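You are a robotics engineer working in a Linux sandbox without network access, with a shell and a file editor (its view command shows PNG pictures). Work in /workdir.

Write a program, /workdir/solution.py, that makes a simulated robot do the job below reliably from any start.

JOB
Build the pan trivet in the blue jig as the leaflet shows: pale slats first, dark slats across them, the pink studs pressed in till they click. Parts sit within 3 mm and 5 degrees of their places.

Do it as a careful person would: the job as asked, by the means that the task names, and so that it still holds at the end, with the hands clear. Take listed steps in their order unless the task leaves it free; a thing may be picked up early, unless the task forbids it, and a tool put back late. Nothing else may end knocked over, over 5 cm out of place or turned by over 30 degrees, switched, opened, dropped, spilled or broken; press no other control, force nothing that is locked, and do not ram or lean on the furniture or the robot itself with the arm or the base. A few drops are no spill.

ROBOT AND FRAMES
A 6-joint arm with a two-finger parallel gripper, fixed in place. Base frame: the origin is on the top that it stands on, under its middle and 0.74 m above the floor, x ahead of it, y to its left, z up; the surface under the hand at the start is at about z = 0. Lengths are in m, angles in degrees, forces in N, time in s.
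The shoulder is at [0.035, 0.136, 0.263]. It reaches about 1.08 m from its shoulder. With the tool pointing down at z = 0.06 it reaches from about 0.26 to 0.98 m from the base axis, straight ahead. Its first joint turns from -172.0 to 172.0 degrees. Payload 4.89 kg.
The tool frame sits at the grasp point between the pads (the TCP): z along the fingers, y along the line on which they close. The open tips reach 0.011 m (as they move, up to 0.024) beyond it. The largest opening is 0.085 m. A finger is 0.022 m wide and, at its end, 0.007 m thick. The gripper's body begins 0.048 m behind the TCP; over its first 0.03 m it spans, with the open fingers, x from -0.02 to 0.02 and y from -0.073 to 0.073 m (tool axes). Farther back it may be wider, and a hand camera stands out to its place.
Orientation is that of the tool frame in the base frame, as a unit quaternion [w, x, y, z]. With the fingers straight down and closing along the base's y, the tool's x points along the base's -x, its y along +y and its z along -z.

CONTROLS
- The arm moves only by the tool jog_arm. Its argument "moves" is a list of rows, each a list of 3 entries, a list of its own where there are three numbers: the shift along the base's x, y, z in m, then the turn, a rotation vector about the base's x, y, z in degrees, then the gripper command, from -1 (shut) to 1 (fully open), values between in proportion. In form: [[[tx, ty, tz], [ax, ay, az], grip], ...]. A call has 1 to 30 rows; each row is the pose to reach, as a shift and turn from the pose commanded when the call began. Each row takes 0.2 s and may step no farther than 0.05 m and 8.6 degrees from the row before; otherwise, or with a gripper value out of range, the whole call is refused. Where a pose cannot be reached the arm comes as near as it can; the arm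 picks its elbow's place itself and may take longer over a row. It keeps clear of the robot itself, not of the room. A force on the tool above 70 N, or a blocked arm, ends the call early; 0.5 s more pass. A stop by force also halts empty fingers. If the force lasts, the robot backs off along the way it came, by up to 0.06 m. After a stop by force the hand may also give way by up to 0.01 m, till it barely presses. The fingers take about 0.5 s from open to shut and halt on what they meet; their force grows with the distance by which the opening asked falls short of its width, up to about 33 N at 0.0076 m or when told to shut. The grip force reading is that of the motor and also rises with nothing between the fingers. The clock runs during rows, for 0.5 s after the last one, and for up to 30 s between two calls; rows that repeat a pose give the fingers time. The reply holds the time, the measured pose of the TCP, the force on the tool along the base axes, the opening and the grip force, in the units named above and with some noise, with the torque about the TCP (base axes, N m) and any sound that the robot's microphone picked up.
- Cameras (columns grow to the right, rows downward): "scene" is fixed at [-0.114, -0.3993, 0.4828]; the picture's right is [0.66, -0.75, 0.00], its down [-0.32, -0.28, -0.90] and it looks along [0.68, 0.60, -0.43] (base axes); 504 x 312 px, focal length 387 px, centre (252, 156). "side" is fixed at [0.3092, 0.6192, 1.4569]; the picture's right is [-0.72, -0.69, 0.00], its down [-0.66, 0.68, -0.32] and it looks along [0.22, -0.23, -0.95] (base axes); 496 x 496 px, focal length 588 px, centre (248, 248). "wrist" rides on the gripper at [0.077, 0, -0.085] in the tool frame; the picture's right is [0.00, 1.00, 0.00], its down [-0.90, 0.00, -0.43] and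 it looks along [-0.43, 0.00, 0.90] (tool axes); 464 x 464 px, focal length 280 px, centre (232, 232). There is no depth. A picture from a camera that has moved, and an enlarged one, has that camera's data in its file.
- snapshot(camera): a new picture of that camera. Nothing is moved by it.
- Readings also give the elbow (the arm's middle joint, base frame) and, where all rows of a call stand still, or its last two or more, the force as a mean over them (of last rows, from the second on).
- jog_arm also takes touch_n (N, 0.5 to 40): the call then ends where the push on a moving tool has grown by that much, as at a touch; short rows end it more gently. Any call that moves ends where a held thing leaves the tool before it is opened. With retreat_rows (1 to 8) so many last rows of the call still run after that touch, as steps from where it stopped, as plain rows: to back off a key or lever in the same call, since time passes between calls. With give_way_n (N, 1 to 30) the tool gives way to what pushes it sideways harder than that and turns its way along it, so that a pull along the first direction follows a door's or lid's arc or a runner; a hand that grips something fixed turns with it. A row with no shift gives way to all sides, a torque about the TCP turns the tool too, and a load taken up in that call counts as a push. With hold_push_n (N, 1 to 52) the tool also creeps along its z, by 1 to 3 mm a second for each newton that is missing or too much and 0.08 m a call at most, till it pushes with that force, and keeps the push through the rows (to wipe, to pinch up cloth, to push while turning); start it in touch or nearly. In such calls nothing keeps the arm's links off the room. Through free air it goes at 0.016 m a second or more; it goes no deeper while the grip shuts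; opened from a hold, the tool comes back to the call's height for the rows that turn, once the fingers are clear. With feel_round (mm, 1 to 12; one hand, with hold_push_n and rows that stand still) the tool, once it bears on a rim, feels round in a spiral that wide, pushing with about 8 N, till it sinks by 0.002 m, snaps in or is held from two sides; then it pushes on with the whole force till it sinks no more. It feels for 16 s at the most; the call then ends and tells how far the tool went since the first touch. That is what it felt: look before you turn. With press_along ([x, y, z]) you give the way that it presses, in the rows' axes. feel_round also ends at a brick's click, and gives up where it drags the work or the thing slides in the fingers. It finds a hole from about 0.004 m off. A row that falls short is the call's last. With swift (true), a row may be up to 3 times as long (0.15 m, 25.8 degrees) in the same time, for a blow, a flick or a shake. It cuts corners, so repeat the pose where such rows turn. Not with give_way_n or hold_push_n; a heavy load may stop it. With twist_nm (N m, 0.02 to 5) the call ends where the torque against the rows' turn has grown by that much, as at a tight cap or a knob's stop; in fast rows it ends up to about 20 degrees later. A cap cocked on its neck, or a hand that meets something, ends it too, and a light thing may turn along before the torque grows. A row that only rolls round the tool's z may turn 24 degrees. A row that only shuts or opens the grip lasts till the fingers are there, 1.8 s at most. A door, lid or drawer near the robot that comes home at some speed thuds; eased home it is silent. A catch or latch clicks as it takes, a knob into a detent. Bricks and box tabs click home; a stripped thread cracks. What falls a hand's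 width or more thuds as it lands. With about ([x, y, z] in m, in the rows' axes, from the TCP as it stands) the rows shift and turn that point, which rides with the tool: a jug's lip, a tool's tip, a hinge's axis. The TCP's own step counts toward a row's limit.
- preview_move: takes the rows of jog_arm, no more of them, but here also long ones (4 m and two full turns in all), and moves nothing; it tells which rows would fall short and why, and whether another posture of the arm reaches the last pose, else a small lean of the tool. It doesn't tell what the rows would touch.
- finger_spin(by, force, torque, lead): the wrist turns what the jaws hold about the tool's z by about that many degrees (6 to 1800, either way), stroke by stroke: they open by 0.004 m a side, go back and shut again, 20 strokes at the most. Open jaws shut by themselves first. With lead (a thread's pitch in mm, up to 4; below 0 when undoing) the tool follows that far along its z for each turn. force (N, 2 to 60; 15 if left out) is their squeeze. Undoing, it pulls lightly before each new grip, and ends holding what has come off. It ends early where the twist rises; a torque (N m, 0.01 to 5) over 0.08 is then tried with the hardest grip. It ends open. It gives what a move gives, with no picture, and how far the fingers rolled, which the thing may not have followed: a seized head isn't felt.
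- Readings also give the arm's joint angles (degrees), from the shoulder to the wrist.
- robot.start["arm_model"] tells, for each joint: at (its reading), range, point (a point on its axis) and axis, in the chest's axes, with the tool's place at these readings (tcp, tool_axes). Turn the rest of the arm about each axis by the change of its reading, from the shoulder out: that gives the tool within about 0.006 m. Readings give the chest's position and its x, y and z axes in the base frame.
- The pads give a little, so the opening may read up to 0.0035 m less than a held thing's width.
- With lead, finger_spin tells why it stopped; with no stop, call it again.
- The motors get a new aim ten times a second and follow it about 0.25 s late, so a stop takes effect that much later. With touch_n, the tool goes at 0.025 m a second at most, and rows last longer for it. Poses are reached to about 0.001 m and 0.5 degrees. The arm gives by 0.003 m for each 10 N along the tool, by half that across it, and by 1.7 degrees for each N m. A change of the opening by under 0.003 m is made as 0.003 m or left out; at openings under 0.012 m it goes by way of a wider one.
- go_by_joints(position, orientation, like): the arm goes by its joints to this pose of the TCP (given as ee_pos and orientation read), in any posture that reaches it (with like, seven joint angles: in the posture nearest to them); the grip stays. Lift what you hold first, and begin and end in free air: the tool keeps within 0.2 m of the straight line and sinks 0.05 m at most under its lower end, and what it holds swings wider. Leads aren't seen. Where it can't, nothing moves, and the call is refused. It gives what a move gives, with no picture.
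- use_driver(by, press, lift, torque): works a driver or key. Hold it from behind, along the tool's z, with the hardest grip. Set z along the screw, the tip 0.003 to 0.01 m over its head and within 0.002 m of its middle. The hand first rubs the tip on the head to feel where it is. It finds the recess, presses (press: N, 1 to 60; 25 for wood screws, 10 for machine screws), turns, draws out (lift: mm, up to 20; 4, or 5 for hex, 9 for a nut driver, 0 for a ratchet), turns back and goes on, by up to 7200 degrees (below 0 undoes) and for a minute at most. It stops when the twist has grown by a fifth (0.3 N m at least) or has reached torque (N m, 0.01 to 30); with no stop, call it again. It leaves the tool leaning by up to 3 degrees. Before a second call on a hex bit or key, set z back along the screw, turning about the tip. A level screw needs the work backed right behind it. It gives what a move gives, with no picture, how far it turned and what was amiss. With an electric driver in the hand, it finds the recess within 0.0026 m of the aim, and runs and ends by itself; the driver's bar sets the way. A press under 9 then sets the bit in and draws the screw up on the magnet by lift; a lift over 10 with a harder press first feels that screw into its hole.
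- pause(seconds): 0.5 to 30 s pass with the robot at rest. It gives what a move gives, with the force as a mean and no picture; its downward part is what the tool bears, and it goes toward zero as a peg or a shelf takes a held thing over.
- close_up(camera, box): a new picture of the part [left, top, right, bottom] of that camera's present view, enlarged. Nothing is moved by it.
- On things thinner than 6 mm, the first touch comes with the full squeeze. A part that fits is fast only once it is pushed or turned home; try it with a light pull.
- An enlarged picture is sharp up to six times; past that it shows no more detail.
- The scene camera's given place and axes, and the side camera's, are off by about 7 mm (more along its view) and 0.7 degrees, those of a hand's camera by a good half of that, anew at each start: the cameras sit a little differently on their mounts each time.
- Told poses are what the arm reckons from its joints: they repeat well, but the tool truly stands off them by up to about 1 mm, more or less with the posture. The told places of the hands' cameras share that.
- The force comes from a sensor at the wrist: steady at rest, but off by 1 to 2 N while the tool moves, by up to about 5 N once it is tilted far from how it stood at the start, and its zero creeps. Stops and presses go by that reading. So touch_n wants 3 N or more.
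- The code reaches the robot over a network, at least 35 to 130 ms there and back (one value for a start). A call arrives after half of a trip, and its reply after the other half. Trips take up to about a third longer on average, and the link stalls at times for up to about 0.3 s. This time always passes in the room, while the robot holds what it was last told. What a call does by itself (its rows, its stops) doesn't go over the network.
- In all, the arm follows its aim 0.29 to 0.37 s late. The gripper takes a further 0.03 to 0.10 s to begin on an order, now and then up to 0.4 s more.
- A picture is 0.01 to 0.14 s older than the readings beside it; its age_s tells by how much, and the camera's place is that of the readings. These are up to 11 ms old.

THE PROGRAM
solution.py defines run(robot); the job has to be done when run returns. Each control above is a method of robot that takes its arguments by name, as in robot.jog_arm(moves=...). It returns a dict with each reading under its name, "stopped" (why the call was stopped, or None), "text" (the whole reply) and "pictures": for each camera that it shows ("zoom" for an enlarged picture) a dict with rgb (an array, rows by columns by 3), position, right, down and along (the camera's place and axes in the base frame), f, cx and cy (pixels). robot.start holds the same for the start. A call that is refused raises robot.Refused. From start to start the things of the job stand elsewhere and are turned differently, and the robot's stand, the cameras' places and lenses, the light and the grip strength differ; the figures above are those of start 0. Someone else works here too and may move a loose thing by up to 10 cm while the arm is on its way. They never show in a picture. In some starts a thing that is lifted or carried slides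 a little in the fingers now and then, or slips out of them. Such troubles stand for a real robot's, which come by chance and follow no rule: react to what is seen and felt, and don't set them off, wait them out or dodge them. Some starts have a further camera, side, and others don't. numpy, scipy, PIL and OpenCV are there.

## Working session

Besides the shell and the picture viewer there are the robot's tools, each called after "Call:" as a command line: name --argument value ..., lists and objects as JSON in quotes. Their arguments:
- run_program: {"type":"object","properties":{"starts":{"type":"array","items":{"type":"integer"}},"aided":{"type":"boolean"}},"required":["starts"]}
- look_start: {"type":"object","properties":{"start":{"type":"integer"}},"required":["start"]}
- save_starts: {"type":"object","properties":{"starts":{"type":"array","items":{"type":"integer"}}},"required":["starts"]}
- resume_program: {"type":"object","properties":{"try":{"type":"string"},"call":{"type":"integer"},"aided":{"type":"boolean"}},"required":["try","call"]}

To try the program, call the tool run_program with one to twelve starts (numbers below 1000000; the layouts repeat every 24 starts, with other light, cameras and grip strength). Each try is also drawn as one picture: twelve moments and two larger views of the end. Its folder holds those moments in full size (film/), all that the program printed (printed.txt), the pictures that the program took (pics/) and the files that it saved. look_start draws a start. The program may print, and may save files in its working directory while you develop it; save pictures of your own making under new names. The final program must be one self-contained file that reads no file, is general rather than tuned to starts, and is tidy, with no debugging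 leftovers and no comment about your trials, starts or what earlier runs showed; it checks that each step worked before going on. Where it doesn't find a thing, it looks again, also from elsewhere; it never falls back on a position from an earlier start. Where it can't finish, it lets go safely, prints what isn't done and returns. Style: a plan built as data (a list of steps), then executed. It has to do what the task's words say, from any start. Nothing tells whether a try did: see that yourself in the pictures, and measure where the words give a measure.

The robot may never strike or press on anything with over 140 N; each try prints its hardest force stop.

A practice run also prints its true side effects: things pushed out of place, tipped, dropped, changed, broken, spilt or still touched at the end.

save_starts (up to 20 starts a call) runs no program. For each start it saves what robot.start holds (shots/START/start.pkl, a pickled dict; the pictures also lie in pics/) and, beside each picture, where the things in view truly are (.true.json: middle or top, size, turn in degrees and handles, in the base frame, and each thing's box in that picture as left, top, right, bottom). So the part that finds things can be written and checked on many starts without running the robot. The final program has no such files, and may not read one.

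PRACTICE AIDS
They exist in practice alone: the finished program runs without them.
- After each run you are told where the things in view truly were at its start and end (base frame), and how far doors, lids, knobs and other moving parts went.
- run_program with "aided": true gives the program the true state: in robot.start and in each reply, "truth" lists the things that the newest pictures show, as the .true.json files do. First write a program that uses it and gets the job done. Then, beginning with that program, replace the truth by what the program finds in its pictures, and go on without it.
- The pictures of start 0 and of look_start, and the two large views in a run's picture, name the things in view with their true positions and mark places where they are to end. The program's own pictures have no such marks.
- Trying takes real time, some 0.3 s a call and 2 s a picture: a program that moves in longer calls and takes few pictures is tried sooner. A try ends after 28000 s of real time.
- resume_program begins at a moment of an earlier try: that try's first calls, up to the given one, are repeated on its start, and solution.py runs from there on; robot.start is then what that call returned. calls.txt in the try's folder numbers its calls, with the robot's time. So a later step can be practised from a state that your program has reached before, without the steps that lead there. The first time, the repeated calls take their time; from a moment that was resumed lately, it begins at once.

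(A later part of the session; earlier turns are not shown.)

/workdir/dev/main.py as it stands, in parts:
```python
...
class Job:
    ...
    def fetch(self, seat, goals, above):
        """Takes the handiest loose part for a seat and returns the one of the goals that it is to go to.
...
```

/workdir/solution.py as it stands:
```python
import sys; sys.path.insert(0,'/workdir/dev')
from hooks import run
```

Call:
run_program --starts '[2015,2021,2016,2020,1008,1013,1001,1029,1018,1011]'

```text
start 2015: the program ran to its end; ended at 793 s after 390 calls; force stops 0; side effects: none; picture: runs/056_start2015/film.png
truly, at the start (base frame, m): long pale slat middle [0.492, -0.115, 0.011], turned 53.0 degrees; short pale slat middle [0.413, -0.113, 0.011], turned 36.0 degrees; long pale slat middle [0.411, -0.05, 0.011], turned 47.0 degrees; long pale slat middle [0.397, 0.01, 0.011], turned 44.0 degrees; short pale slat middle [0.192, -0.103, 0.011], turned 16.0 degrees; short dark slat middle [0.66, -0.42, 0.011], turned 34.0 degrees; long dark slat middle [0.752, -0.419, 0.011], turned 40.0 degrees; long dark slat middle [0.785, -0.453, 0.011], turned 45.0 degrees; short dark slat middle [0.823, -0.489, 0.011], turned 43.0 degrees; long dark slat middle [0.815, -0.615, 0.011], turned 44.0 degrees; silicone stud middle [0.384, 0.094, 0.008], turned 154.0 degrees; silicone stud middle [0.3, -0.18, 0.013], turned -45.0 degrees; silicone stud middle [0.598, -0.103, 0.008], turned -110.0 degrees; silicone stud middle [0.429, -0.519, 0.008], turned -146.0 degrees; silicone stud middle [0.668, -0.548, 0.013], turned -45.0 degrees; silicone stud middle [0.808, -0.562, 0.008], turned -6.0 degrees
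truly, at the end (base frame, m): long pale slat middle [0.555, -0.294, 0.023], turned -45.0 degrees; short pale slat middle [0.612, -0.237, 0.023], turned 135.0 degrees; long pale slat middle [0.583, -0.266, 0.023], turned 135.0 degrees; long pale slat middle [0.527, -0.322, 0.023], turned -45.0 degrees; short pale slat middle [0.499, -0.351, 0.023], turned -45.0 degrees; short dark slat middle [0.498, -0.237, 0.023], turned 45.0 degrees; long dark slat middle [0.527, -0.265, 0.023], turned 45.0 degrees; long dark slat middle [0.555, -0.294, 0.023], turned 45.0 degrees; short dark slat middle [0.611, -0.35, 0.023], turned 45.0 degrees; long dark slat middle [0.583, -0.323, 0.023], turned 45.0 degrees; silicone stud middle [0.485, -0.308, 0.035], turned 79.0 degrees; silicone stud middle [0.57, -0.223, 0.035], turned 6.0 degrees; silicone stud middle [0.598, -0.251, 0.035], turned -169.0 degrees; silicone stud middle [0.513, -0.336, 0.035], turned -133.0 degrees; silicone stud middle [0.625, -0.28, 0.035], turned -44.0 degrees; silicone stud middle [0.541, -0.365, 0.035], turned 46.0 degrees
the trivet is built

start 2021: the program ran to its end; ended at 845 s after 437 calls; force stops 0; side effects: none; picture: runs/056_start2021/film.png
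truly, at the start (base frame, m): long pale slat middle [0.304, -0.327, 0.011], turned 9.0 degrees; short pale slat middle [0.31, -0.267, 0.011], turned 12.0 degrees; long pale slat middle [0.391, -0.214, 0.011], turned 2.0 degrees; long pale slat middle [0.335, -0.175, 0.011], turned 0.0 degrees; short pale slat middle [0.37, -0.107, 0.011], turned -36.0 degrees; short dark slat middle [0.247, -0.664, 0.011], turned -9.0 degrees; long dark slat middle [0.343, -0.72, 0.011], turned -7.0 degrees; long dark slat middle [0.341, -0.776, 0.011], turned 6.0 degrees; short dark slat middle [0.185, -0.86, 0.011], turned 30.0 degrees; long dark slat middle [0.399, -0.889, 0.011], turned 12.0 degrees; silicone stud middle [0.223, -0.106, 0.008], turned 175.0 degrees; silicone stud middle [0.185, -0.24, 0.013], turned -90.0 degrees; silicone stud middle [0.164, -0.558, 0.008], turned 123.0 degrees; silicone stud middle [0.087, -0.566, 0.008], turned 155.0 degrees; silicone stud middle [0.185, -0.76, 0.013], turned -90.0 degrees; silicone stud middle [0.214, -0.803, 0.008], turned -60.0 degrees
truly, at the end (base frame, m): long pale slat middle [0.285, -0.5, 0.023], turned -90.0 degrees; short pale slat middle [0.365, -0.5, 0.023], turned 90.0 degrees; long pale slat middle [0.325, -0.5, 0.023], turned -90.0 degrees; long pale slat middle [0.245, -0.5, 0.023], turned -90.0 degrees; short pale slat middle [0.205, -0.5, 0.023], turned -90.0 degrees; short dark slat middle [0.285, -0.42, 0.023], turned 0.0 degrees; long dark slat middle [0.285, -0.46, 0.023], turned 0.0 degrees; long dark slat middle [0.284, -0.5, 0.023], turned 0.0 degrees; short dark slat middle [0.285, -0.58, 0.023], turned 0.0 degrees; long dark slat middle [0.284, -0.54, 0.023], turned -180.0 degrees; silicone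 stud middle [0.225, -0.46, 0.035], turned -41.0 degrees; silicone stud middle [0.345, -0.46, 0.035], turned -33.0 degrees; silicone stud middle [0.344, -0.5, 0.035], turned 163.0 degrees; silicone stud middle [0.224, -0.499, 0.035], turned 42.0 degrees; silicone stud middle [0.344, -0.54, 0.035], turned -104.0 degrees; silicone stud middle [0.224, -0.54, 0.035], turned -11.0 degrees
lay the short pale slat at (0, -80): the part slipped out of the fingers
press in the stud at (-40, -60): the part slipped out of the fingers
the trivet is built

start 2016: the program ran to its end; ended at 867 s after 423 calls; force stops 0; side effects: none; picture: runs/056_start2016/film.png
truly, at the start (base frame, m): long pale slat middle [0.787, 0.314, 0.011], turned -51.0 degrees; short pale slat middle [0.818, 0.356, 0.011], turned -47.0 degrees; long pale slat middle [0.859, 0.379, 0.011], turned -49.0 degrees; long pale slat middle [0.843, 0.604, 0.011], turned 141.0 degrees; short pale slat middle [0.903, 0.442, 0.011], turned -24.0 degrees; short dark slat middle [0.525, 0.074, 0.011], turned -50.0 degrees; long dark slat middle [0.511, 0.019, 0.011], turned -48.0 degrees; long dark slat middle [0.489, -0.027, 0.011], turned -40.0 degrees; short dark slat middle [0.406, -0.024, 0.011], turned -53.0 degrees; long dark slat middle [0.363, -0.058, 0.011], turned -50.0 degrees; silicone stud middle [0.742, 0.58, 0.008], turned -143.0 degrees; silicone stud middle [0.631, 0.467, 0.008], turned -47.0 degrees; silicone stud middle [0.779, 0.257, 0.008], turned 166.0 degrees; silicone stud middle [0.576, 0.337, 0.008], turned 177.0 degrees; silicone stud middle [0.379, 0.082, 0.008], turned 103.0 degrees; silicone stud middle [0.356, -0.164, 0.008], turned -13.0 degrees
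truly, at the end (base frame, m): long pale slat middle [0.626, 0.222, 0.023], turned -135.0 degrees; short pale slat middle [0.682, 0.166, 0.023], turned -135.0 degrees; long pale slat middle [0.654, 0.194, 0.023], turned -135.0 degrees; long pale slat middle [0.597, 0.251, 0.023], turned -135.0 degrees; short pale slat middle [0.569, 0.279, 0.023], turned -135.0 degrees; short dark slat middle [0.682, 0.279, 0.023], turned -45.0 degrees; long dark slat middle [0.654, 0.251, 0.023], turned -45.0 degrees; long dark slat middle [0.626, 0.223, 0.023], turned -45.0 degrees; short dark slat middle [0.57, 0.166, 0.023], turned -45.0 degrees; long dark slat middle [0.598, 0.195, 0.023], turned -45.0 degrees; silicone stud middle [0.555, 0.237, 0.035], turned 101.0 degrees; silicone stud middle [0.696, 0.209, 0.035], turned -153.0 degrees; silicone stud middle [0.668, 0.181, 0.035], turned -125.0 degrees; silicone stud middle [0.64, 0.152, 0.035], turned 121.0 degrees; silicone stud middle [0.583, 0.265, 0.035], turned 125.0 degrees; silicone stud middle [0.611, 0.294, 0.035], turned 96.0 degrees
the trivet is built

start 2020: the program ran to its end; ended at 873 s after 429 calls; force stops 0; side effects: none; picture: runs/056_start2020/film.png
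truly, at the start (base frame, m): long pale slat middle [0.337, -0.226, 0.011], turned -9.0 degrees; short pale slat middle [0.295, -0.175, 0.011], turned 0.0 degrees; long pale slat middle [0.369, -0.132, 0.011], turned -6.0 degrees; long pale slat middle [0.384, 0.057, 0.011], turned -169.0 degrees; short pale slat middle [0.313, -0.017, 0.011], turned -4.0 degrees; short dark slat middle [0.372, -0.553, 0.011], turned 22.0 degrees; long dark slat middle [0.344, -0.636, 0.011], turned 5.0 degrees; long dark slat middle [0.356, -0.684, 0.011], turned 5.0 degrees; short dark slat middle [0.311, -0.746, 0.011], turned 16.0 degrees; long dark slat middle [0.245, -0.809, 0.011], turned 7.0 degrees; silicone stud middle [0.458, -0.056, 0.008], turned 43.0 degrees; silicone stud middle [0.446, -0.288, 0.008], turned 137.0 degrees; silicone stud middle [0.128, -0.543, 0.008], turned -119.0 degrees; silicone stud middle [0.185, -0.66, 0.013], turned -90.0 degrees; silicone stud middle [0.123, -0.731, 0.008], turned 73.0 degrees; leaflet middle [0.592, -0.421, 0.133], turned -95.0 degrees
truly, at the end (base frame, m): long pale slat middle [0.285, -0.4, 0.023], turned -90.0 degrees; short pale slat middle [0.365, -0.401, 0.023], turned -90.0 degrees; long pale slat middle [0.325, -0.4, 0.023], turned 90.0 degrees; long pale slat middle [0.245, -0.4, 0.023], turned 90.0 degrees; short pale slat middle [0.205, -0.4, 0.023], turned -90.0 degrees; short dark slat middle [0.285, -0.32, 0.023], turned 0.0 degrees; long dark slat middle [0.285, -0.36, 0.023], turned 0.0 degrees; long dark slat middle [0.285, -0.4, 0.023], turned 0.0 degrees; short dark slat middle [0.285, -0.48, 0.023], turned 0.0 degrees; long dark slat middle [0.285, -0.44, 0.023], turned 0.0 degrees; silicone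 stud middle [0.225, -0.36, 0.035], turned -38.0 degrees; silicone stud middle [0.225, -0.4, 0.035], turned -11.0 degrees; silicone stud middle [0.345, -0.4, 0.035], turned 91.0 degrees; silicone stud middle [0.345, -0.36, 0.035], turned -145.0 degrees; silicone stud middle [0.345, -0.441, 0.035], turned -86.0 degrees; silicone stud middle [0.225, -0.44, 0.035], turned -115.0 degrees
lay the long pale slat at (0, 40): the fingers did not close on the part
lay the long pale slat at (0, -40): the part slipped out of the fingers
the trivet is built

start 1008: the program ran to its end; ended at 847 s after 440 calls; force stops 0; side effects: none; picture: runs/056_start1008/film.png
truly, at the start (base frame, m): long pale slat middle [0.787, 0.314, 0.011], turned -51.0 degrees; short pale slat middle [0.818, 0.356, 0.011], turned -47.0 degrees; long pale slat middle [0.859, 0.379, 0.011], turned -49.0 degrees; long pale slat middle [0.843, 0.604, 0.011], turned 141.0 degrees; short pale slat middle [0.903, 0.442, 0.011], turned -24.0 degrees; short dark slat middle [0.525, 0.074, 0.011], turned -50.0 degrees; long dark slat middle [0.511, 0.019, 0.011], turned -48.0 degrees; long dark slat middle [0.489, -0.027, 0.011], turned -40.0 degrees; short dark slat middle [0.406, -0.024, 0.011], turned -53.0 degrees; long dark slat middle [0.363, -0.058, 0.011], turned -50.0 degrees; silicone stud middle [0.576, 0.337, 0.008], turned 177.0 degrees; silicone stud middle [0.379, 0.082, 0.008], turned 103.0 degrees; silicone stud middle [0.356, -0.164, 0.008], turned -13.0 degrees
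truly, at the end (base frame, m): long pale slat middle [0.626, 0.223, 0.023], turned -135.0 degrees; short pale slat middle [0.682, 0.166, 0.023], turned -135.0 degrees; long pale slat middle [0.654, 0.194, 0.023], turned -135.0 degrees; long pale slat middle [0.597, 0.251, 0.023], turned -135.0 degrees; short pale slat middle [0.569, 0.279, 0.023], turned -135.0 degrees; short dark slat middle [0.682, 0.279, 0.023], turned -45.0 degrees; long dark slat middle [0.654, 0.251, 0.023], turned -45.0 degrees; long dark slat middle [0.626, 0.223, 0.023], turned -45.0 degrees; short dark slat middle [0.569, 0.166, 0.023], turned -45.0 degrees; long dark slat middle [0.598, 0.194, 0.023], turned 135.0 degrees; silicone stud middle [0.555, 0.237, 0.035], turned 116.0 degrees; silicone stud middle [0.697, 0.209, 0.035], turned -153.0 degrees; silicone stud middle [0.668, 0.181, 0.035], turned -132.0 degrees; silicone stud middle [0.64, 0.152, 0.035], turned 102.0 degrees; silicone stud middle [0.583, 0.265, 0.035], turned 138.0 degrees; silicone stud middle [0.611, 0.294, 0.035], turned 98.0 degrees
lay the long dark slat at (40, 0): the part in the hand does not look as it should
the trivet is built

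start 1013: the program ran to its end; ended at 755 s after 390 calls; force stops 0; side effects: none; picture: runs/056_start1013/film.png
truly, at the start (base frame, m): long pale slat middle [0.304, -0.327, 0.011], turned 9.0 degrees; short pale slat middle [0.31, -0.267, 0.011], turned 12.0 degrees; long pale slat middle [0.391, -0.214, 0.011], turned 2.0 degrees; long pale slat middle [0.335, -0.175, 0.011], turned 0.0 degrees; short pale slat middle [0.37, -0.107, 0.011], turned -36.0 degrees; short dark slat middle [0.247, -0.664, 0.011], turned -9.0 degrees; long dark slat middle [0.343, -0.72, 0.011], turned -7.0 degrees; long dark slat middle [0.341, -0.776, 0.011], turned 6.0 degrees; short dark slat middle [0.185, -0.86, 0.011], turned 30.0 degrees; long dark slat middle [0.399, -0.889, 0.011], turned 12.0 degrees; silicone stud middle [0.223, -0.106, 0.008], turned 175.0 degrees; silicone stud middle [0.185, -0.24, 0.013], turned -90.0 degrees; silicone stud middle [0.164, -0.558, 0.008], turned 123.0 degrees; silicone stud middle [0.087, -0.566, 0.008], turned 155.0 degrees; silicone stud middle [0.185, -0.76, 0.013], turned -90.0 degrees; silicone stud middle [0.214, -0.803, 0.008], turned -60.0 degrees
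truly, at the end (base frame, m): long pale slat middle [0.285, -0.5, 0.023], turned -90.0 degrees; short pale slat middle [0.365, -0.5, 0.023], turned 90.0 degrees; long pale slat middle [0.325, -0.5, 0.023], turned -90.0 degrees; long pale slat middle [0.245, -0.5, 0.023], turned -90.0 degrees; short pale slat middle [0.205, -0.5, 0.023], turned -90.0 degrees; short dark slat middle [0.285, -0.42, 0.023], turned 0.0 degrees; long dark slat middle [0.285, -0.46, 0.023], turned 0.0 degrees; long dark slat middle [0.286, -0.5, 0.023], turned 1.0 degrees; short dark slat middle [0.285, -0.58, 0.023], turned 0.0 degrees; long dark slat middle [0.285, -0.54, 0.023], turned 0.0 degrees; silicone stud middle [0.225, -0.46, 0.035], turned 3.0 degrees; silicone stud middle [0.345, -0.46, 0.035], turned -41.0 degrees; silicone stud middle [0.346, -0.5, 0.035], turned 166.0 degrees; silicone stud middle [0.226, -0.501, 0.035], turned 54.0 degrees; silicone stud middle [0.345, -0.54, 0.035], turned -97.0 degrees; silicone stud middle [0.225, -0.541, 0.035], turned -10.0 degrees
the trivet is built

start 1001: the program ran to its end; ended at 718 s after 383 calls; force stops 0; side effects: none; picture: runs/056_start1001/film.png
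truly, at the start (base frame, m): long pale slat middle [0.471, -0.077, 0.011], turned 35.0 degrees; short pale slat middle [0.418, -0.026, 0.011], turned 41.0 degrees; long pale slat middle [0.395, 0.017, 0.011], turned 49.0 degrees; long pale slat middle [0.361, 0.042, 0.011], turned 45.0 degrees; short pale slat middle [0.318, 0.088, 0.011], turned 30.0 degrees; short dark slat middle [0.654, -0.347, 0.011], turned 37.0 degrees; long dark slat middle [0.742, -0.341, 0.011], turned 45.0 degrees; long dark slat middle [0.811, -0.36, 0.011], turned 53.0 degrees; short dark slat middle [0.792, -0.445, 0.011], turned 45.0 degrees; long dark slat middle [0.852, -0.545, 0.011], turned -8.0 degrees; silicone stud middle [0.175, -0.214, 0.008], turned 71.0 degrees; silicone stud middle [0.279, -0.174, 0.008], turned 118.0 degrees; silicone stud middle [0.528, -0.418, 0.008], turned -33.0 degrees; silicone stud middle [0.747, -0.273, 0.008], turned -39.0 degrees; silicone stud middle [0.668, -0.477, 0.013], turned -45.0 degrees; silicone stud middle [0.691, -0.543, 0.007], turned -166.0 degrees
truly, at the end (base frame, m): long pale slat middle [0.555, -0.222, 0.023], turned -45.0 degrees; short pale slat middle [0.611, -0.166, 0.023], turned -45.0 degrees; long pale slat middle [0.583, -0.194, 0.023], turned -45.0 degrees; long pale slat middle [0.527, -0.251, 0.023], turned -45.0 degrees; short pale slat middle [0.499, -0.279, 0.023], turned -45.0 degrees; short dark slat middle [0.498, -0.167, 0.023], turned 45.0 degrees; long dark slat middle [0.527, -0.194, 0.023], turned 45.0 degrees; long dark slat middle [0.555, -0.223, 0.023], turned 45.0 degrees; short dark slat middle [0.612, -0.279, 0.023], turned 45.0 degrees; long dark slat middle [0.583, -0.251, 0.023],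 turned 45.0 degrees; silicone stud middle [0.484, -0.236, 0.035], turned 144.0 degrees; silicone stud middle [0.513, -0.265, 0.035], turned -137.0 degrees; silicone stud middle [0.569, -0.151, 0.035], turned -133.0 degrees; silicone stud middle [0.597, -0.18, 0.035], turned -148.0 degrees; silicone stud middle [0.626, -0.209, 0.035], turned -56.0 degrees; silicone stud middle [0.541, -0.294, 0.035], turned 169.0 degrees
press in the stud at (-40, -60): the part is not where it was
the trivet is built

start 1029: the program ran to its end; ended at 767 s after 405 calls; force stops 0; side effects: none; picture: runs/056_start1029/film.png
truly, at the start (base frame, m): long pale slat middle [0.505, -0.125, 0.011], turned 51.0 degrees; short pale slat middle [0.549, -0.002, 0.011], turned 49.0 degrees; long pale slat middle [0.496, 0.041, 0.011], turned 46.0 degrees; long pale slat middle [0.421, 0.052, 0.011], turned 47.0 degrees; short pale slat middle [0.412, 0.126, 0.011], turned 45.0 degrees; short dark slat middle [0.691, -0.382, 0.011], turned 27.0 degrees; long dark slat middle [0.824, -0.332, 0.011], turned 49.0 degrees; long dark slat middle [0.867, -0.376, 0.011], turned 43.0 degrees; short dark slat middle [0.851, -0.451, 0.011], turned 41.0 degrees; long dark slat middle [0.963, -0.39, 0.011], turned 45.0 degrees; silicone stud middle [0.332, 0.048, 0.008], turned -28.0 degrees; silicone stud middle [0.37, -0.108, 0.013], turned -45.0 degrees; silicone stud middle [0.417, -0.31, 0.008], turned 112.0 degrees; silicone stud middle [0.503, -0.428, 0.008], turned -157.0 degrees; silicone stud middle [0.738, -0.476, 0.013], turned -45.0 degrees; silicone stud middle [0.977, -0.482, 0.008], turned 67.0 degrees
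truly, at the end (base frame, m): long pale slat middle [0.624, -0.222, 0.023], turned -45.0 degrees; short pale slat middle [0.681, -0.166, 0.023], turned -45.0 degrees; long pale slat middle [0.653, -0.194, 0.023], turned -45.0 degrees; long pale slat middle [0.596, -0.25, 0.023], turned -45.0 degrees; short pale slat middle [0.568, -0.279, 0.023], turned -45.0 degrees; short dark slat middle [0.568, -0.165, 0.023], turned 45.0 degrees; long dark slat middle [0.597, -0.194, 0.023], turned 45.0 degrees; long dark slat middle [0.625, -0.221, 0.023], turned 45.0 degrees; short dark slat middle [0.681, -0.278, 0.023], turned 45.0 degrees; long dark slat middle [0.653, -0.25, 0.023], turned 45.0 degrees; silicone stud middle [0.554, -0.236, 0.035], turned -101.0 degrees; silicone stud middle [0.695, -0.207, 0.035], turned -43.0 degrees; silicone stud middle [0.639, -0.151, 0.035], turned -131.0 degrees; silicone stud middle [0.582, -0.264, 0.035], turned -132.0 degrees; silicone stud middle [0.667, -0.179, 0.035], turned -58.0 degrees; silicone stud middle [0.61, -0.292, 0.035], turned 33.0 degrees
lay the short pale slat at (0, -80): the fingers met something
the trivet is built

start 1018: the program ran to its end; ended at 785 s after 396 calls; force stops 0; side effects: none; picture: runs/056_start1018/film.png
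truly, at the start (base frame, m): long pale slat middle [0.726, 0.22, 0.011], turned -52.0 degrees; short pale slat middle [0.728, 0.288, 0.011], turned -46.0 degrees; long pale slat middle [0.79, 0.3, 0.011], turned -48.0 degrees; long pale slat middle [0.87, 0.286, 0.011], turned -49.0 degrees; short pale slat middle [0.853, 0.439, 0.011], turned -27.0 degrees; short dark slat middle [0.514, -0.05, 0.011], turned -49.0 degrees; long dark slat middle [0.416, -0.049, 0.011], turned -44.0 degrees; long dark slat middle [0.396, -0.078, 0.011], turned -45.0 degrees; short dark slat middle [0.349, -0.124, 0.011], turned -19.0 degrees; long dark slat middle [0.321, -0.191, 0.011], turned 134.0 degrees; silicone stud middle [0.773, 0.513, 0.008], turned -71.0 degrees; silicone stud middle [0.532, 0.403, 0.008], turned -78.0 degrees; silicone stud middle [0.607, 0.288, 0.008], turned 15.0 degrees; silicone stud middle [0.576, 0.005, 0.008], turned 39.0 degrees; silicone stud middle [0.434, 0.036, 0.008], turned -12.0 degrees; silicone stud middle [0.346, -0.287, 0.008], turned -6.0 degrees
truly, at the end (base frame, m): long pale slat middle [0.555, 0.152, 0.023], turned -135.0 degrees; short pale slat middle [0.611, 0.095, 0.023], turned -135.0 degrees; long pale slat middle [0.583, 0.124, 0.023], turned -135.0 degrees; long pale slat middle [0.527, 0.18, 0.023], turned -135.0 degrees; short pale slat middle [0.498, 0.208, 0.023], turned -135.0 degrees; short dark slat middle [0.612, 0.209, 0.023], turned -45.0 degrees; long dark slat middle [0.583, 0.18, 0.023], turned -45.0 degrees; long dark slat middle [0.555, 0.152, 0.023], turned -45.0 degrees; short dark slat middle [0.499, 0.095, 0.023], turned -45.0 degrees; long dark slat middle [0.527, 0.124, 0.023], turned 135.0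 degrees; silicone stud middle [0.484, 0.166, 0.035], turned -35.0 degrees; silicone stud middle [0.513, 0.194, 0.035], turned -50.0 degrees; silicone stud middle [0.626, 0.137, 0.035], turned -60.0 degrees; silicone stud middle [0.598, 0.11, 0.035], turned 147.0 degrees; silicone stud middle [0.569, 0.081, 0.035], turned -41.0 degrees; silicone stud middle [0.541, 0.222, 0.035], turned -56.0 degrees
the trivet is built

start 1011: the program ran to its end; ended at 766 s after 398 calls; force stops 0; side effects: none; picture: runs/056_start1011/film.png
truly, at the start (base frame, m): long pale slat middle [0.453, -0.172, 0.011], turned 50.0 degrees; short pale slat middle [0.463, -0.082, 0.011], turned 33.0 degrees; long pale slat middle [0.444, -0.029, 0.011], turned 43.0 degrees; long pale slat middle [0.415, 0.011, 0.011], turned 47.0 degrees; short pale slat middle [0.323, 0.01, 0.011], turned 26.0 degrees; short dark slat middle [0.746, -0.369, 0.011], turned 44.0 degrees; long dark slat middle [0.781, -0.389, 0.011], turned 43.0 degrees; long dark slat middle [0.827, -0.422, 0.011], turned 43.0 degrees; short dark slat middle [0.843, -0.464, 0.011], turned 40.0 degrees; long dark slat middle [0.92, -0.537, 0.011], turned 88.0 degrees; silicone stud middle [0.308, -0.209, 0.008], turned -109.0 degrees; silicone stud middle [0.336, -0.145, 0.013], turned -45.0 degrees; silicone stud middle [0.564, -0.064, 0.008], turned -38.0 degrees; silicone stud middle [0.522, -0.459, 0.008], turned 179.0 degrees; silicone stud middle [0.703, -0.513, 0.013], turned -45.0 degrees; silicone stud middle [0.813, -0.621, 0.008], turned -56.0 degrees
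truly, at the end (base frame, m): long pale slat middle [0.591, -0.258, 0.023], turned -45.0 degrees; short pale slat middle [0.647, -0.201, 0.023], turned -45.0 degrees; long pale slat middle [0.619, -0.229, 0.023], turned -45.0 degrees; long pale slat middle [0.562, -0.286, 0.023], turned -45.0 degrees; short pale slat middle [0.534, -0.315, 0.023], turned -45.0 degrees; short dark slat middle [0.534, -0.202, 0.023], turned 45.0 degrees; long dark slat middle [0.562, -0.23, 0.023], turned 45.0 degrees; long dark slat middle [0.591, -0.258, 0.023], turned 45.0 degrees; short dark slat middle [0.647, -0.315, 0.023], turned 45.0 degrees; long dark slat middle [0.619, -0.287, 0.023], turned -135.0 degrees; silicone stud middle [0.577, -0.329, 0.035], turned -134.0 degrees; silicone stud middle [0.604, -0.188, 0.035], turned -1.0 degrees; silicone stud middle [0.633, -0.215, 0.035], turned -137.0 degrees; silicone stud middle [0.549, -0.3, 0.035], turned -130.0 degrees; silicone stud middle [0.661, -0.244, 0.035], turned -49.0 degrees; silicone stud middle [0.52, -0.272, 0.035], turned 47.0 degrees
lay the long dark slat at (0, 0): the part is not where it was
lay the short dark slat at (-80, 0): the part slipped out of the fingers
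the trivet is built
```

```bash
cd /workdir; python3 dev/insstat.py 056; grep -n "TROUBLE" runs/056_*/trace.txt
```

```text
up 10 heights {(1.5): 1, (2.0): 1, (2.5): 4, (3.0): 1, (3.5): 1, (6.5): 1, (7.0): 1}
   felt 2 popped 0
      056_start1029 0 h 7.1 w14  -> h 1.7 w15  it sank and bears again, or is h
      056_start2015 0 h 6.3 w14  -> h 0.5 w15 
steep 31 heights {(2.0): 2, (3.0): 3, (3.5): 8, (4.0): 7, (4.5): 1, (6.5): 3, (7.0): 7}
   felt 10 popped 0
      056_start1001 45 h 6.9 w15  -> h 1.7 w15  it sank and bears again, or is h
      056_start1008 45 h 6.9 w14  -> h 1.6 w16  it sank and bears again, or is h
      056_start1008 45 h 6.9 w14  -> h 1.3 w15  it sank and bears again, or is h
      056_start1011 45 h 6.9 w15  -> h 2.1 w15 
      056_start1013 45 h 6.5 w15  -> h 2.9 w15 
      056_start1029 45 h 6.7 w15  -> h 1.7 w16  it sank and bears again, or is h
      056_start2015 45 h 7.1 w14  -> h 2.5 w16  it sank and bears again, or is h
      056_start2016 45 h 6.7 w14  -> h 2.1 w16 
      056_start2020 45 h 7.2 w15  -> h 4.8 w15 
      056_start2021 45 h 6.9 w15  -> h 4.1 w15  it sank and bears again, or is h
flip 19 heights {(2.0): 1, (3.0): 2, (3.5): 3, (4.0): 3, (4.5): 2, (5.0): 1, (6.0): 1, (6.5): 1, (7.0): 3, (8.0): 1, (9.0): 1}
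   felt 7 popped 0
      056_start1001 45 h 7.0 w14  -> h 2.2 w16  it sank and bears again, or is h
      056_start1008 45 h 6.8 w15  -> h 3.5 w16  it sank and bears again, or is h
      056_start1013 52 h 6.4 w14  -> h 2.7 w15  it sank and bears again, or is h
      056_start1018 60 h 7.8 w15  -> h 3.0 w15  it sank and bears again, or is h
      056_start1029 45 h 8.8 w15  -> h 2.9 w15  it sank and bears again, or is h
      056_start2016 45 h 6.9 w15  -> h 3.1 w15  it sank and bears again, or is h
      056_start2021 52 h 6.2 w14  -> h 3.0 w15 
runs/056_start1001/trace.txt:187:TROUBLE the part is not where it was call 332
runs/056_start1008/trace.txt:94:TROUBLE the part in the hand does not look as it should call 178
runs/056_start1011/trace.txt:71:TROUBLE the part is not where it was call 140
runs/056_start1011/trace.txt:113:TROUBLE the part slipped out of the fingers call 210
runs/056_start1029/trace.txt:52:TROUBLE the fingers met something call 104
runs/056_start2020/trace.txt:23:TROUBLE the fingers did not close on the part call 57
runs/056_start2020/trace.txt:46:TROUBLE the part slipped out of the fingers call 96
runs/056_start2021/trace.txt:53:TROUBLE the part slipped out of the fingers call 104
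runs/056_start2021/trace.txt:224:TROUBLE the part slipped out of the fingers call 386
```

```bash
cd /workdir; sed -n 214,240p runs/056_start2021/trace.txt | cut -c1-220; echo ----; sed -n 86,108p runs/056_start1008/trace.txt | cut -c1-260; echo ----; sed -n 46,62p runs/056_start1029/trace.txt | cut -c1-220; echo ---; sed -n 17,30p runs/056_start2020/trace.txt | cut -c1-220; grep -c "take<fetch.*w" runs/056_*/trace.txt
```

```text
    t731 rise<press_in_stud<carry_out err [0.1 0.3 2. ] F [-0.6  5.4 20.2] w0.0   snap
STEP press in the stud at (-40, -60) t733 real695 call 377
    examined 75 ('pink', 0) [-394.1  -63.4    7.4  -72.8  -66.9  -72.9] z [1. 0. 0.] True True
    choose pink open 30 lean 45/45 camup 0.7 tip [1.5 0.  4.3] t0.0
    track 76 take<fetch<fill pink 0 d [-0.2  0.   0.4 -0.1 -0.   0. ] q1.00 at [-394.1  -63.     7.3]
    choose pink open 30 lean 45/45 camup 0.7 tip [1.5 0.  4.3] t0.0
    t742 take<fetch<fill err [ 1.3 -0.1  0.5] F [ 2.9 -0.9 -1.4] w29.9  
    t744 grip<take<fetch err [0. 0. 0.] F [ 2.9 -1.  -1.5] w14.3  
    t750 travel<insert<fill err [ 5.7 17.7  4.1] F [ 2.2 -1.4 -1.8] w0.0 stopped in row 23: the held thing left the tool; the commanded pose is 
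    TRAVEL the part slipped out of the fingers goal [ 242.9 -459.7   77.6 -166.    -0.2   68.8] is [ 248.6 -442.    81.7 -149.9  -41.1   61.8] ang 30.9 q [-65.8  35.7 109.3 122.4 130.  122.4] time_s: 750.4 | ee_pos: [0.2
TROUBLE the part slipped out of the fingers call 386
STEP find the loose parts t750 real707 call 386
    parts [77, 78, 79, 80, 81] pi0(-198,-315,7)0
STEP clear the jig of stray studs t768 real717 call 397
STEP press in the stud at (-40, -60) t768 real717 call 397
    examined 82 ('pink', 0) [-197.2 -317.6    7.4  -47.3  -80.6  -47.4] z [ 1. -0.  0.] True True
    choose None pink [-197.2 -317.6    7.4]
    choose pink open 30 lean 60/60 camup 0.9 tip [ 5.5 -5.5  3. ] t1.8
    track 83 take<restage<fetch pink 0 d [-0.1  0.5 -0.2 -0.1 -0.2  0. ] q0.99 at [-196.7 -317.5    7.3]
    choose pink open 30 lean 60/60 camup 0.9 tip [ 5.5 -5.5  3. ] t1.2
    t783 take<restage<fetch err [-0.2  0.5  0.5] F [2.9 0.7 0.2] w29.6  
    t784 grip<take<restage err [0.1 0.  0. ] F [2.6 0.8 0.3] w17.2  
    t792 put_down<restage<fetch err [-0.  -0.   2.7] F [2.6 1.3 1.2] w17.2 stopped in row 13: the force on the tool changed by as much as was ask 
    t794 grip<let_go<put_down err [0.1 0.  0. ] F [2.7 1.  0.4] w26.0  
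    examined 84 ('pink', 0) [ -41.9 -218.6    7.5  -47.5  -80.6  -47.5] z [ 1. -0. -0.] True True
    choose pink open 30 lean 45/45 camup 0.7 tip [1.5 0.  4.3] t0.0
    track 85 take<fetch<fill pink 0 d [-0.2  0.1  0.4  0.   0.1 -0. ] q1.00 at [ -42.  -218.2    7.3]
----
    t333 touch_top<lay_slat<carry_out err [-0.1  0.2  7.9] F [-0.4 -0.1  0.7] w0.0 stopped in row 18: the force on the tool changed by as much as was ask 
STEP lay the long dark slat at (40, 0) t334 real355 call 170
    choose dark open 30 lean 10/10 camup 0.2 tip [-20.    0.    5.9] t0.0
    track 37 take<fetch<fill dark 210 d [-0.  -0.2  0.   0.   0.1  0. ] q1.00 at [384.6  13.4  11.2]
    choose dark open 30 lean 10/10 camup 0.2 tip [-20.    0.    5.9] t0.0
    t341 take<fetch<fill err [ 0.1 -0.5 -0. ] F [0.  0.  0.2] w30.0  
    t343 grip<take<fetch err [-0.5 -0.7 -0.1] F [-0.3 -0.1  0. ] w16.0  
    track 38 look_in_hand<insert<fill dark 210 d [-0.2 -0.1  0.   0.1  0.8 -0.1] q0.42 at [39.7 -0.8 59.9]
TROUBLE the part in the hand does not look as it should call 178
STEP find the loose parts t348 real366 call 178
    t357 put_down<empty_hand<survey err [0.9 0.4 3. ] F [ 0.  -0.5 -0.1] w16.0 stopped in row 13: the force on the tool changed by as much as was ask 
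    t359 grip<let_go<put_down err [0.  0.1 0. ] F [ 0.3 -0.4 -0.3] w25.2  
    parts [39, 40, 41, 42, 43] da130(176,34,11)1 da130(330,19,11)1 da210(90,-219,11)1 pi0(-46,-115,7)0 pi0(-176,-171,7)0 pi0(275,-74,7)0 pi0(-133,86,7)0 pi0(-337,-170,7)0 pi0(465,82,7)0
STEP clear the jig of stray studs t377 real391 call 195
STEP lay the long dark slat at (40, 0) t377 real391 call 195
    choose dark open 30 lean 0/0 camup 0.0 tip [-20.   0.   4.] t0.0
    track 44 take<fetch<fill dark 210 d [ 0.4  0.  -0.   0.  -0.   0.1] q0.98 at [  89.9 -219.    11.1]
    choose dark open 30 lean 0/0 camup 0.0 tip [-20.   0.   4.] t0.0
    t386 take<fetch<fill err [ 0.5 -0.7  0.3] F [0.4 0.  0. ] w30.5  
    t388 grip<take<fetch err [0. 0. 0.] F [-0.1 -0.3  0.4] w16.0  
    track 45 look_in_hand<insert<fill dark 210 d [ 0.1  0.9  0.5 -0.3 -0.8 -0.2] q0.95 at [39.3 -0.5 60. ]
    t398 insert<fill<lay_slat err [-0.5 -0.5  3.6] F [-0.1 -0.1  0.5] w16.0 stopped in row 16: the force on the tool changed by as much as was ask 
    t400 grip<let_go<fill err [ 0.   0.  -0.1] F [-0.3 -0.1  0.1] w24.9  
----
STEP lay the short pale slat at (0, -80) t193 real217 call 98
    choose pale open 30 lean 0/0 camup -0.0 tip [20.  0. -3.] t0.1
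    track 24 take<fetch<fill pale 130 d [-0.4  0.6  0.  -0.  -0.1  0.2] q0.81 at [-397.    94.    10.9]
    choose pale open 30 lean 0/0 camup -0.0 tip [20.  0. -3.] t0.1
    t201 take<fetch<fill err [0.7 0.2 8.4] F [-0.2 -0.3  0.7] w30.0 stopped in row 9: the force on the tool changed by as much as was aske 
    t202 grip<take<fetch err [0. 0. 0.] F [-0.2 -0.2  0.3] w30.0  
TROUBLE the fingers met something call 104
STEP find the loose parts t203 real224 call 104
    parts [25, 26, 27, 28, 29] da130(161,-66,11)1 da210(281,64,11)1 da130(323,-1,11)1 da210(219,63,11)1 da210(359,122,11)1 pa130(-427,165,11)1 pi0(60,-229,7)0 pi0(-82,-210,7)0 pi0(-260,-101,17)0 pi0(260,-99,17)0 pi0(434,
STEP clear the jig of stray studs t221 real241 call 115
STEP lay the short pale slat at (0, -80) t221 real241 call 115
    choose pale open 30 lean 0/0 camup 0.0 tip [20.  0. -3.] t0.1
    track 30 take<fetch<fill pale 130 d [-0.8  1.   0.1 -0.1 -0.1  0.2] q0.81 at [-428.5  164.6   11.1]
    choose pale open 30 lean 0/0 camup -0.0 tip [20.  0. -3.] t0.1
    t233 take<fetch<fill err [0.3 0.7 0.4] F [ 0.  -0.1 -0.2] w30.0  
    t234 grip<take<fetch err [0.  0.1 0.1] F [ 0.  -0.3  0. ] w16.0  
    track 31 look_in_hand<insert<fill pale 130 d [-0.1  0.7  0.4 -0.1  0.1  0.1] q0.88 at [  0.3 -79.4  60.1]
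---
    choose pale open 30 lean 10/10 camup 0.2 tip [-20.    0.   -1.1] t0.0
    track 18 take<fetch<fill pale 210 d [-0.2  0.3  0.  -0.   0.1 -0. ] q0.83 at [-268.2   83.9   10.6]
    choose pale open 30 lean 10/10 camup 0.2 tip [-20.    0.   -1.1] t0.0
    t117 take<fetch<fill err [ 0.1 -0.7  0.5] F [ 0.2 -0.2  0.6] w30.0  
    t118 grip<take<fetch err [0. 0. 0.] F [ 0.2 -0.1  0.5] w0.0  
    t120 grip<take<fetch err [0. 0. 0.] F [ 0.3 -0.1  0.6] w30.0  
TROUBLE the fingers did not close on the part call 57
STEP find the loose parts t121 real170 call 57
    parts [19, 20, 21, 22, 23] pa130(-383,28,11)1 pa130(-225,10,11)1 da130(346,26,11)1 da130(153,87,11)1 da210(410,-40,11)1 da210(284,72,11)1 da210(236,59,11)1 pa210(-458,100,11)0 pa210(-306,134,11)1 pi0(-111,162,7)0 pi0
STEP clear the jig of stray studs t142 real189 call 69
STEP lay the long pale slat at (0, 40) t142 real189 call 69
    choose pale open 30 lean 0/0 camup -0.0 tip [-20.   0.  -3.] t0.0
    track 24 take<fetch<fill pale 210 d [ 0.3  0.4  0.   0.  -0.  -0. ] q0.77 at [-306.   134.4   10.8]
    choose pale open 30 lean 0/0 camup -0.0 tip [-20.   0.  -3.] t0.1
runs/056_start1001/trace.txt:32
runs/056_start1008/trace.txt:34
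runs/056_start1011/trace.txt:34
runs/056_start1013/trace.txt:32
runs/056_start1018/trace.txt:32
runs/056_start1029/trace.txt:34
runs/056_start2015/trace.txt:32
runs/056_start2016/trace.txt:32
runs/056_start2020/trace.txt:37
runs/056_start2021/trace.txt:37
```

```bash
cd /workdir; cp dev/main.py dev/final_v3.py; cp dev/main.py solution.py; python3 -m py_compile solution.py && echo ok; grep -n "open(\|pickle\|truth\|import \|start[0-9]\|trial\|debug" solution.py; sed -n 1,60p solution.py
```

```text
ok
7:import itertools
8:from collections import Counter
9:from dataclasses import dataclass, field, replace
10:from typing import Callable
12:import cv2
13:import numpy as np
14:from scipy.optimize import least_squares
15:from scipy.sparse.csgraph import dijkstra
16:from scipy.spatial.transform import Rotation
"""Builds the pan trivet in its jig: pale slats, dark slats across them, then the studs.

The job is a list of steps (PLAN). Everything is found with the wrist camera, whose mounting
error is first measured on the jig. Poses are 4 x 4 matrices in the base frame, in metres;
the sizes of the parts and of the hand are written in millimetres.
"""
import itertools
from collections import Counter
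from dataclasses import dataclass, field, replace
from typing import Callable

import cv2
import numpy as np
from scipy.optimize import least_squares
from scipy.sparse.csgraph import dijkstra
from scipy.spatial.transform import Rotation

MM = 0.001
UP = np.array([0.0, 0.0, 1.0])
DOWN = np.diag([-1.0, 1.0, -1.0, 1.0])


class Trouble(Exception):
    """A step did not work; the message says what was seen or felt."""


# ---------------------------------------------------------------- geometry

def shift(x=0.0, y=0.0, z=0.0):
    """Translation(s) by so many millimetres."""
    offset = np.stack(np.broadcast_arrays(x, y, z), -1) * MM
    return frame(np.eye(3), offset)


def turn(axis, degrees):
    """Rotation(s) about the axis 'x', 'y' or 'z'."""
    return frame(rotation(np.radians(degrees)[..., None] * np.eye(3)["xyz".index(axis)]), np.zeros(3))


def rotation(vector):
    vector = np.asarray(vector, float)
    return Rotation.from_rotvec(vector.reshape(-1, 3)).as_matrix().reshape(vector.shape + (3,))


def rotation_vector(matrix):
    return Rotation.from_matrix(matrix.reshape(-1, 3, 3)).as_rotvec().reshape(matrix.shape[:-1])


def frame(axes, origin):
    pose = np.zeros(np.broadcast_shapes(np.shape(axes)[:-2], np.shape(origin)[:-1]) + (4, 4))
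    pose[..., :3, :3], pose[..., :3, 3], pose[..., 3, 3] = axes, origin, 1.0
    return pose


def nudge(six):
    """A small motion given as three shifts (mm) and a rotation vector (degrees)."""
    return frame(rotation(np.radians(six[3:])), np.asarray(six[:3]) * MM)


def moved(pose, offset):
```

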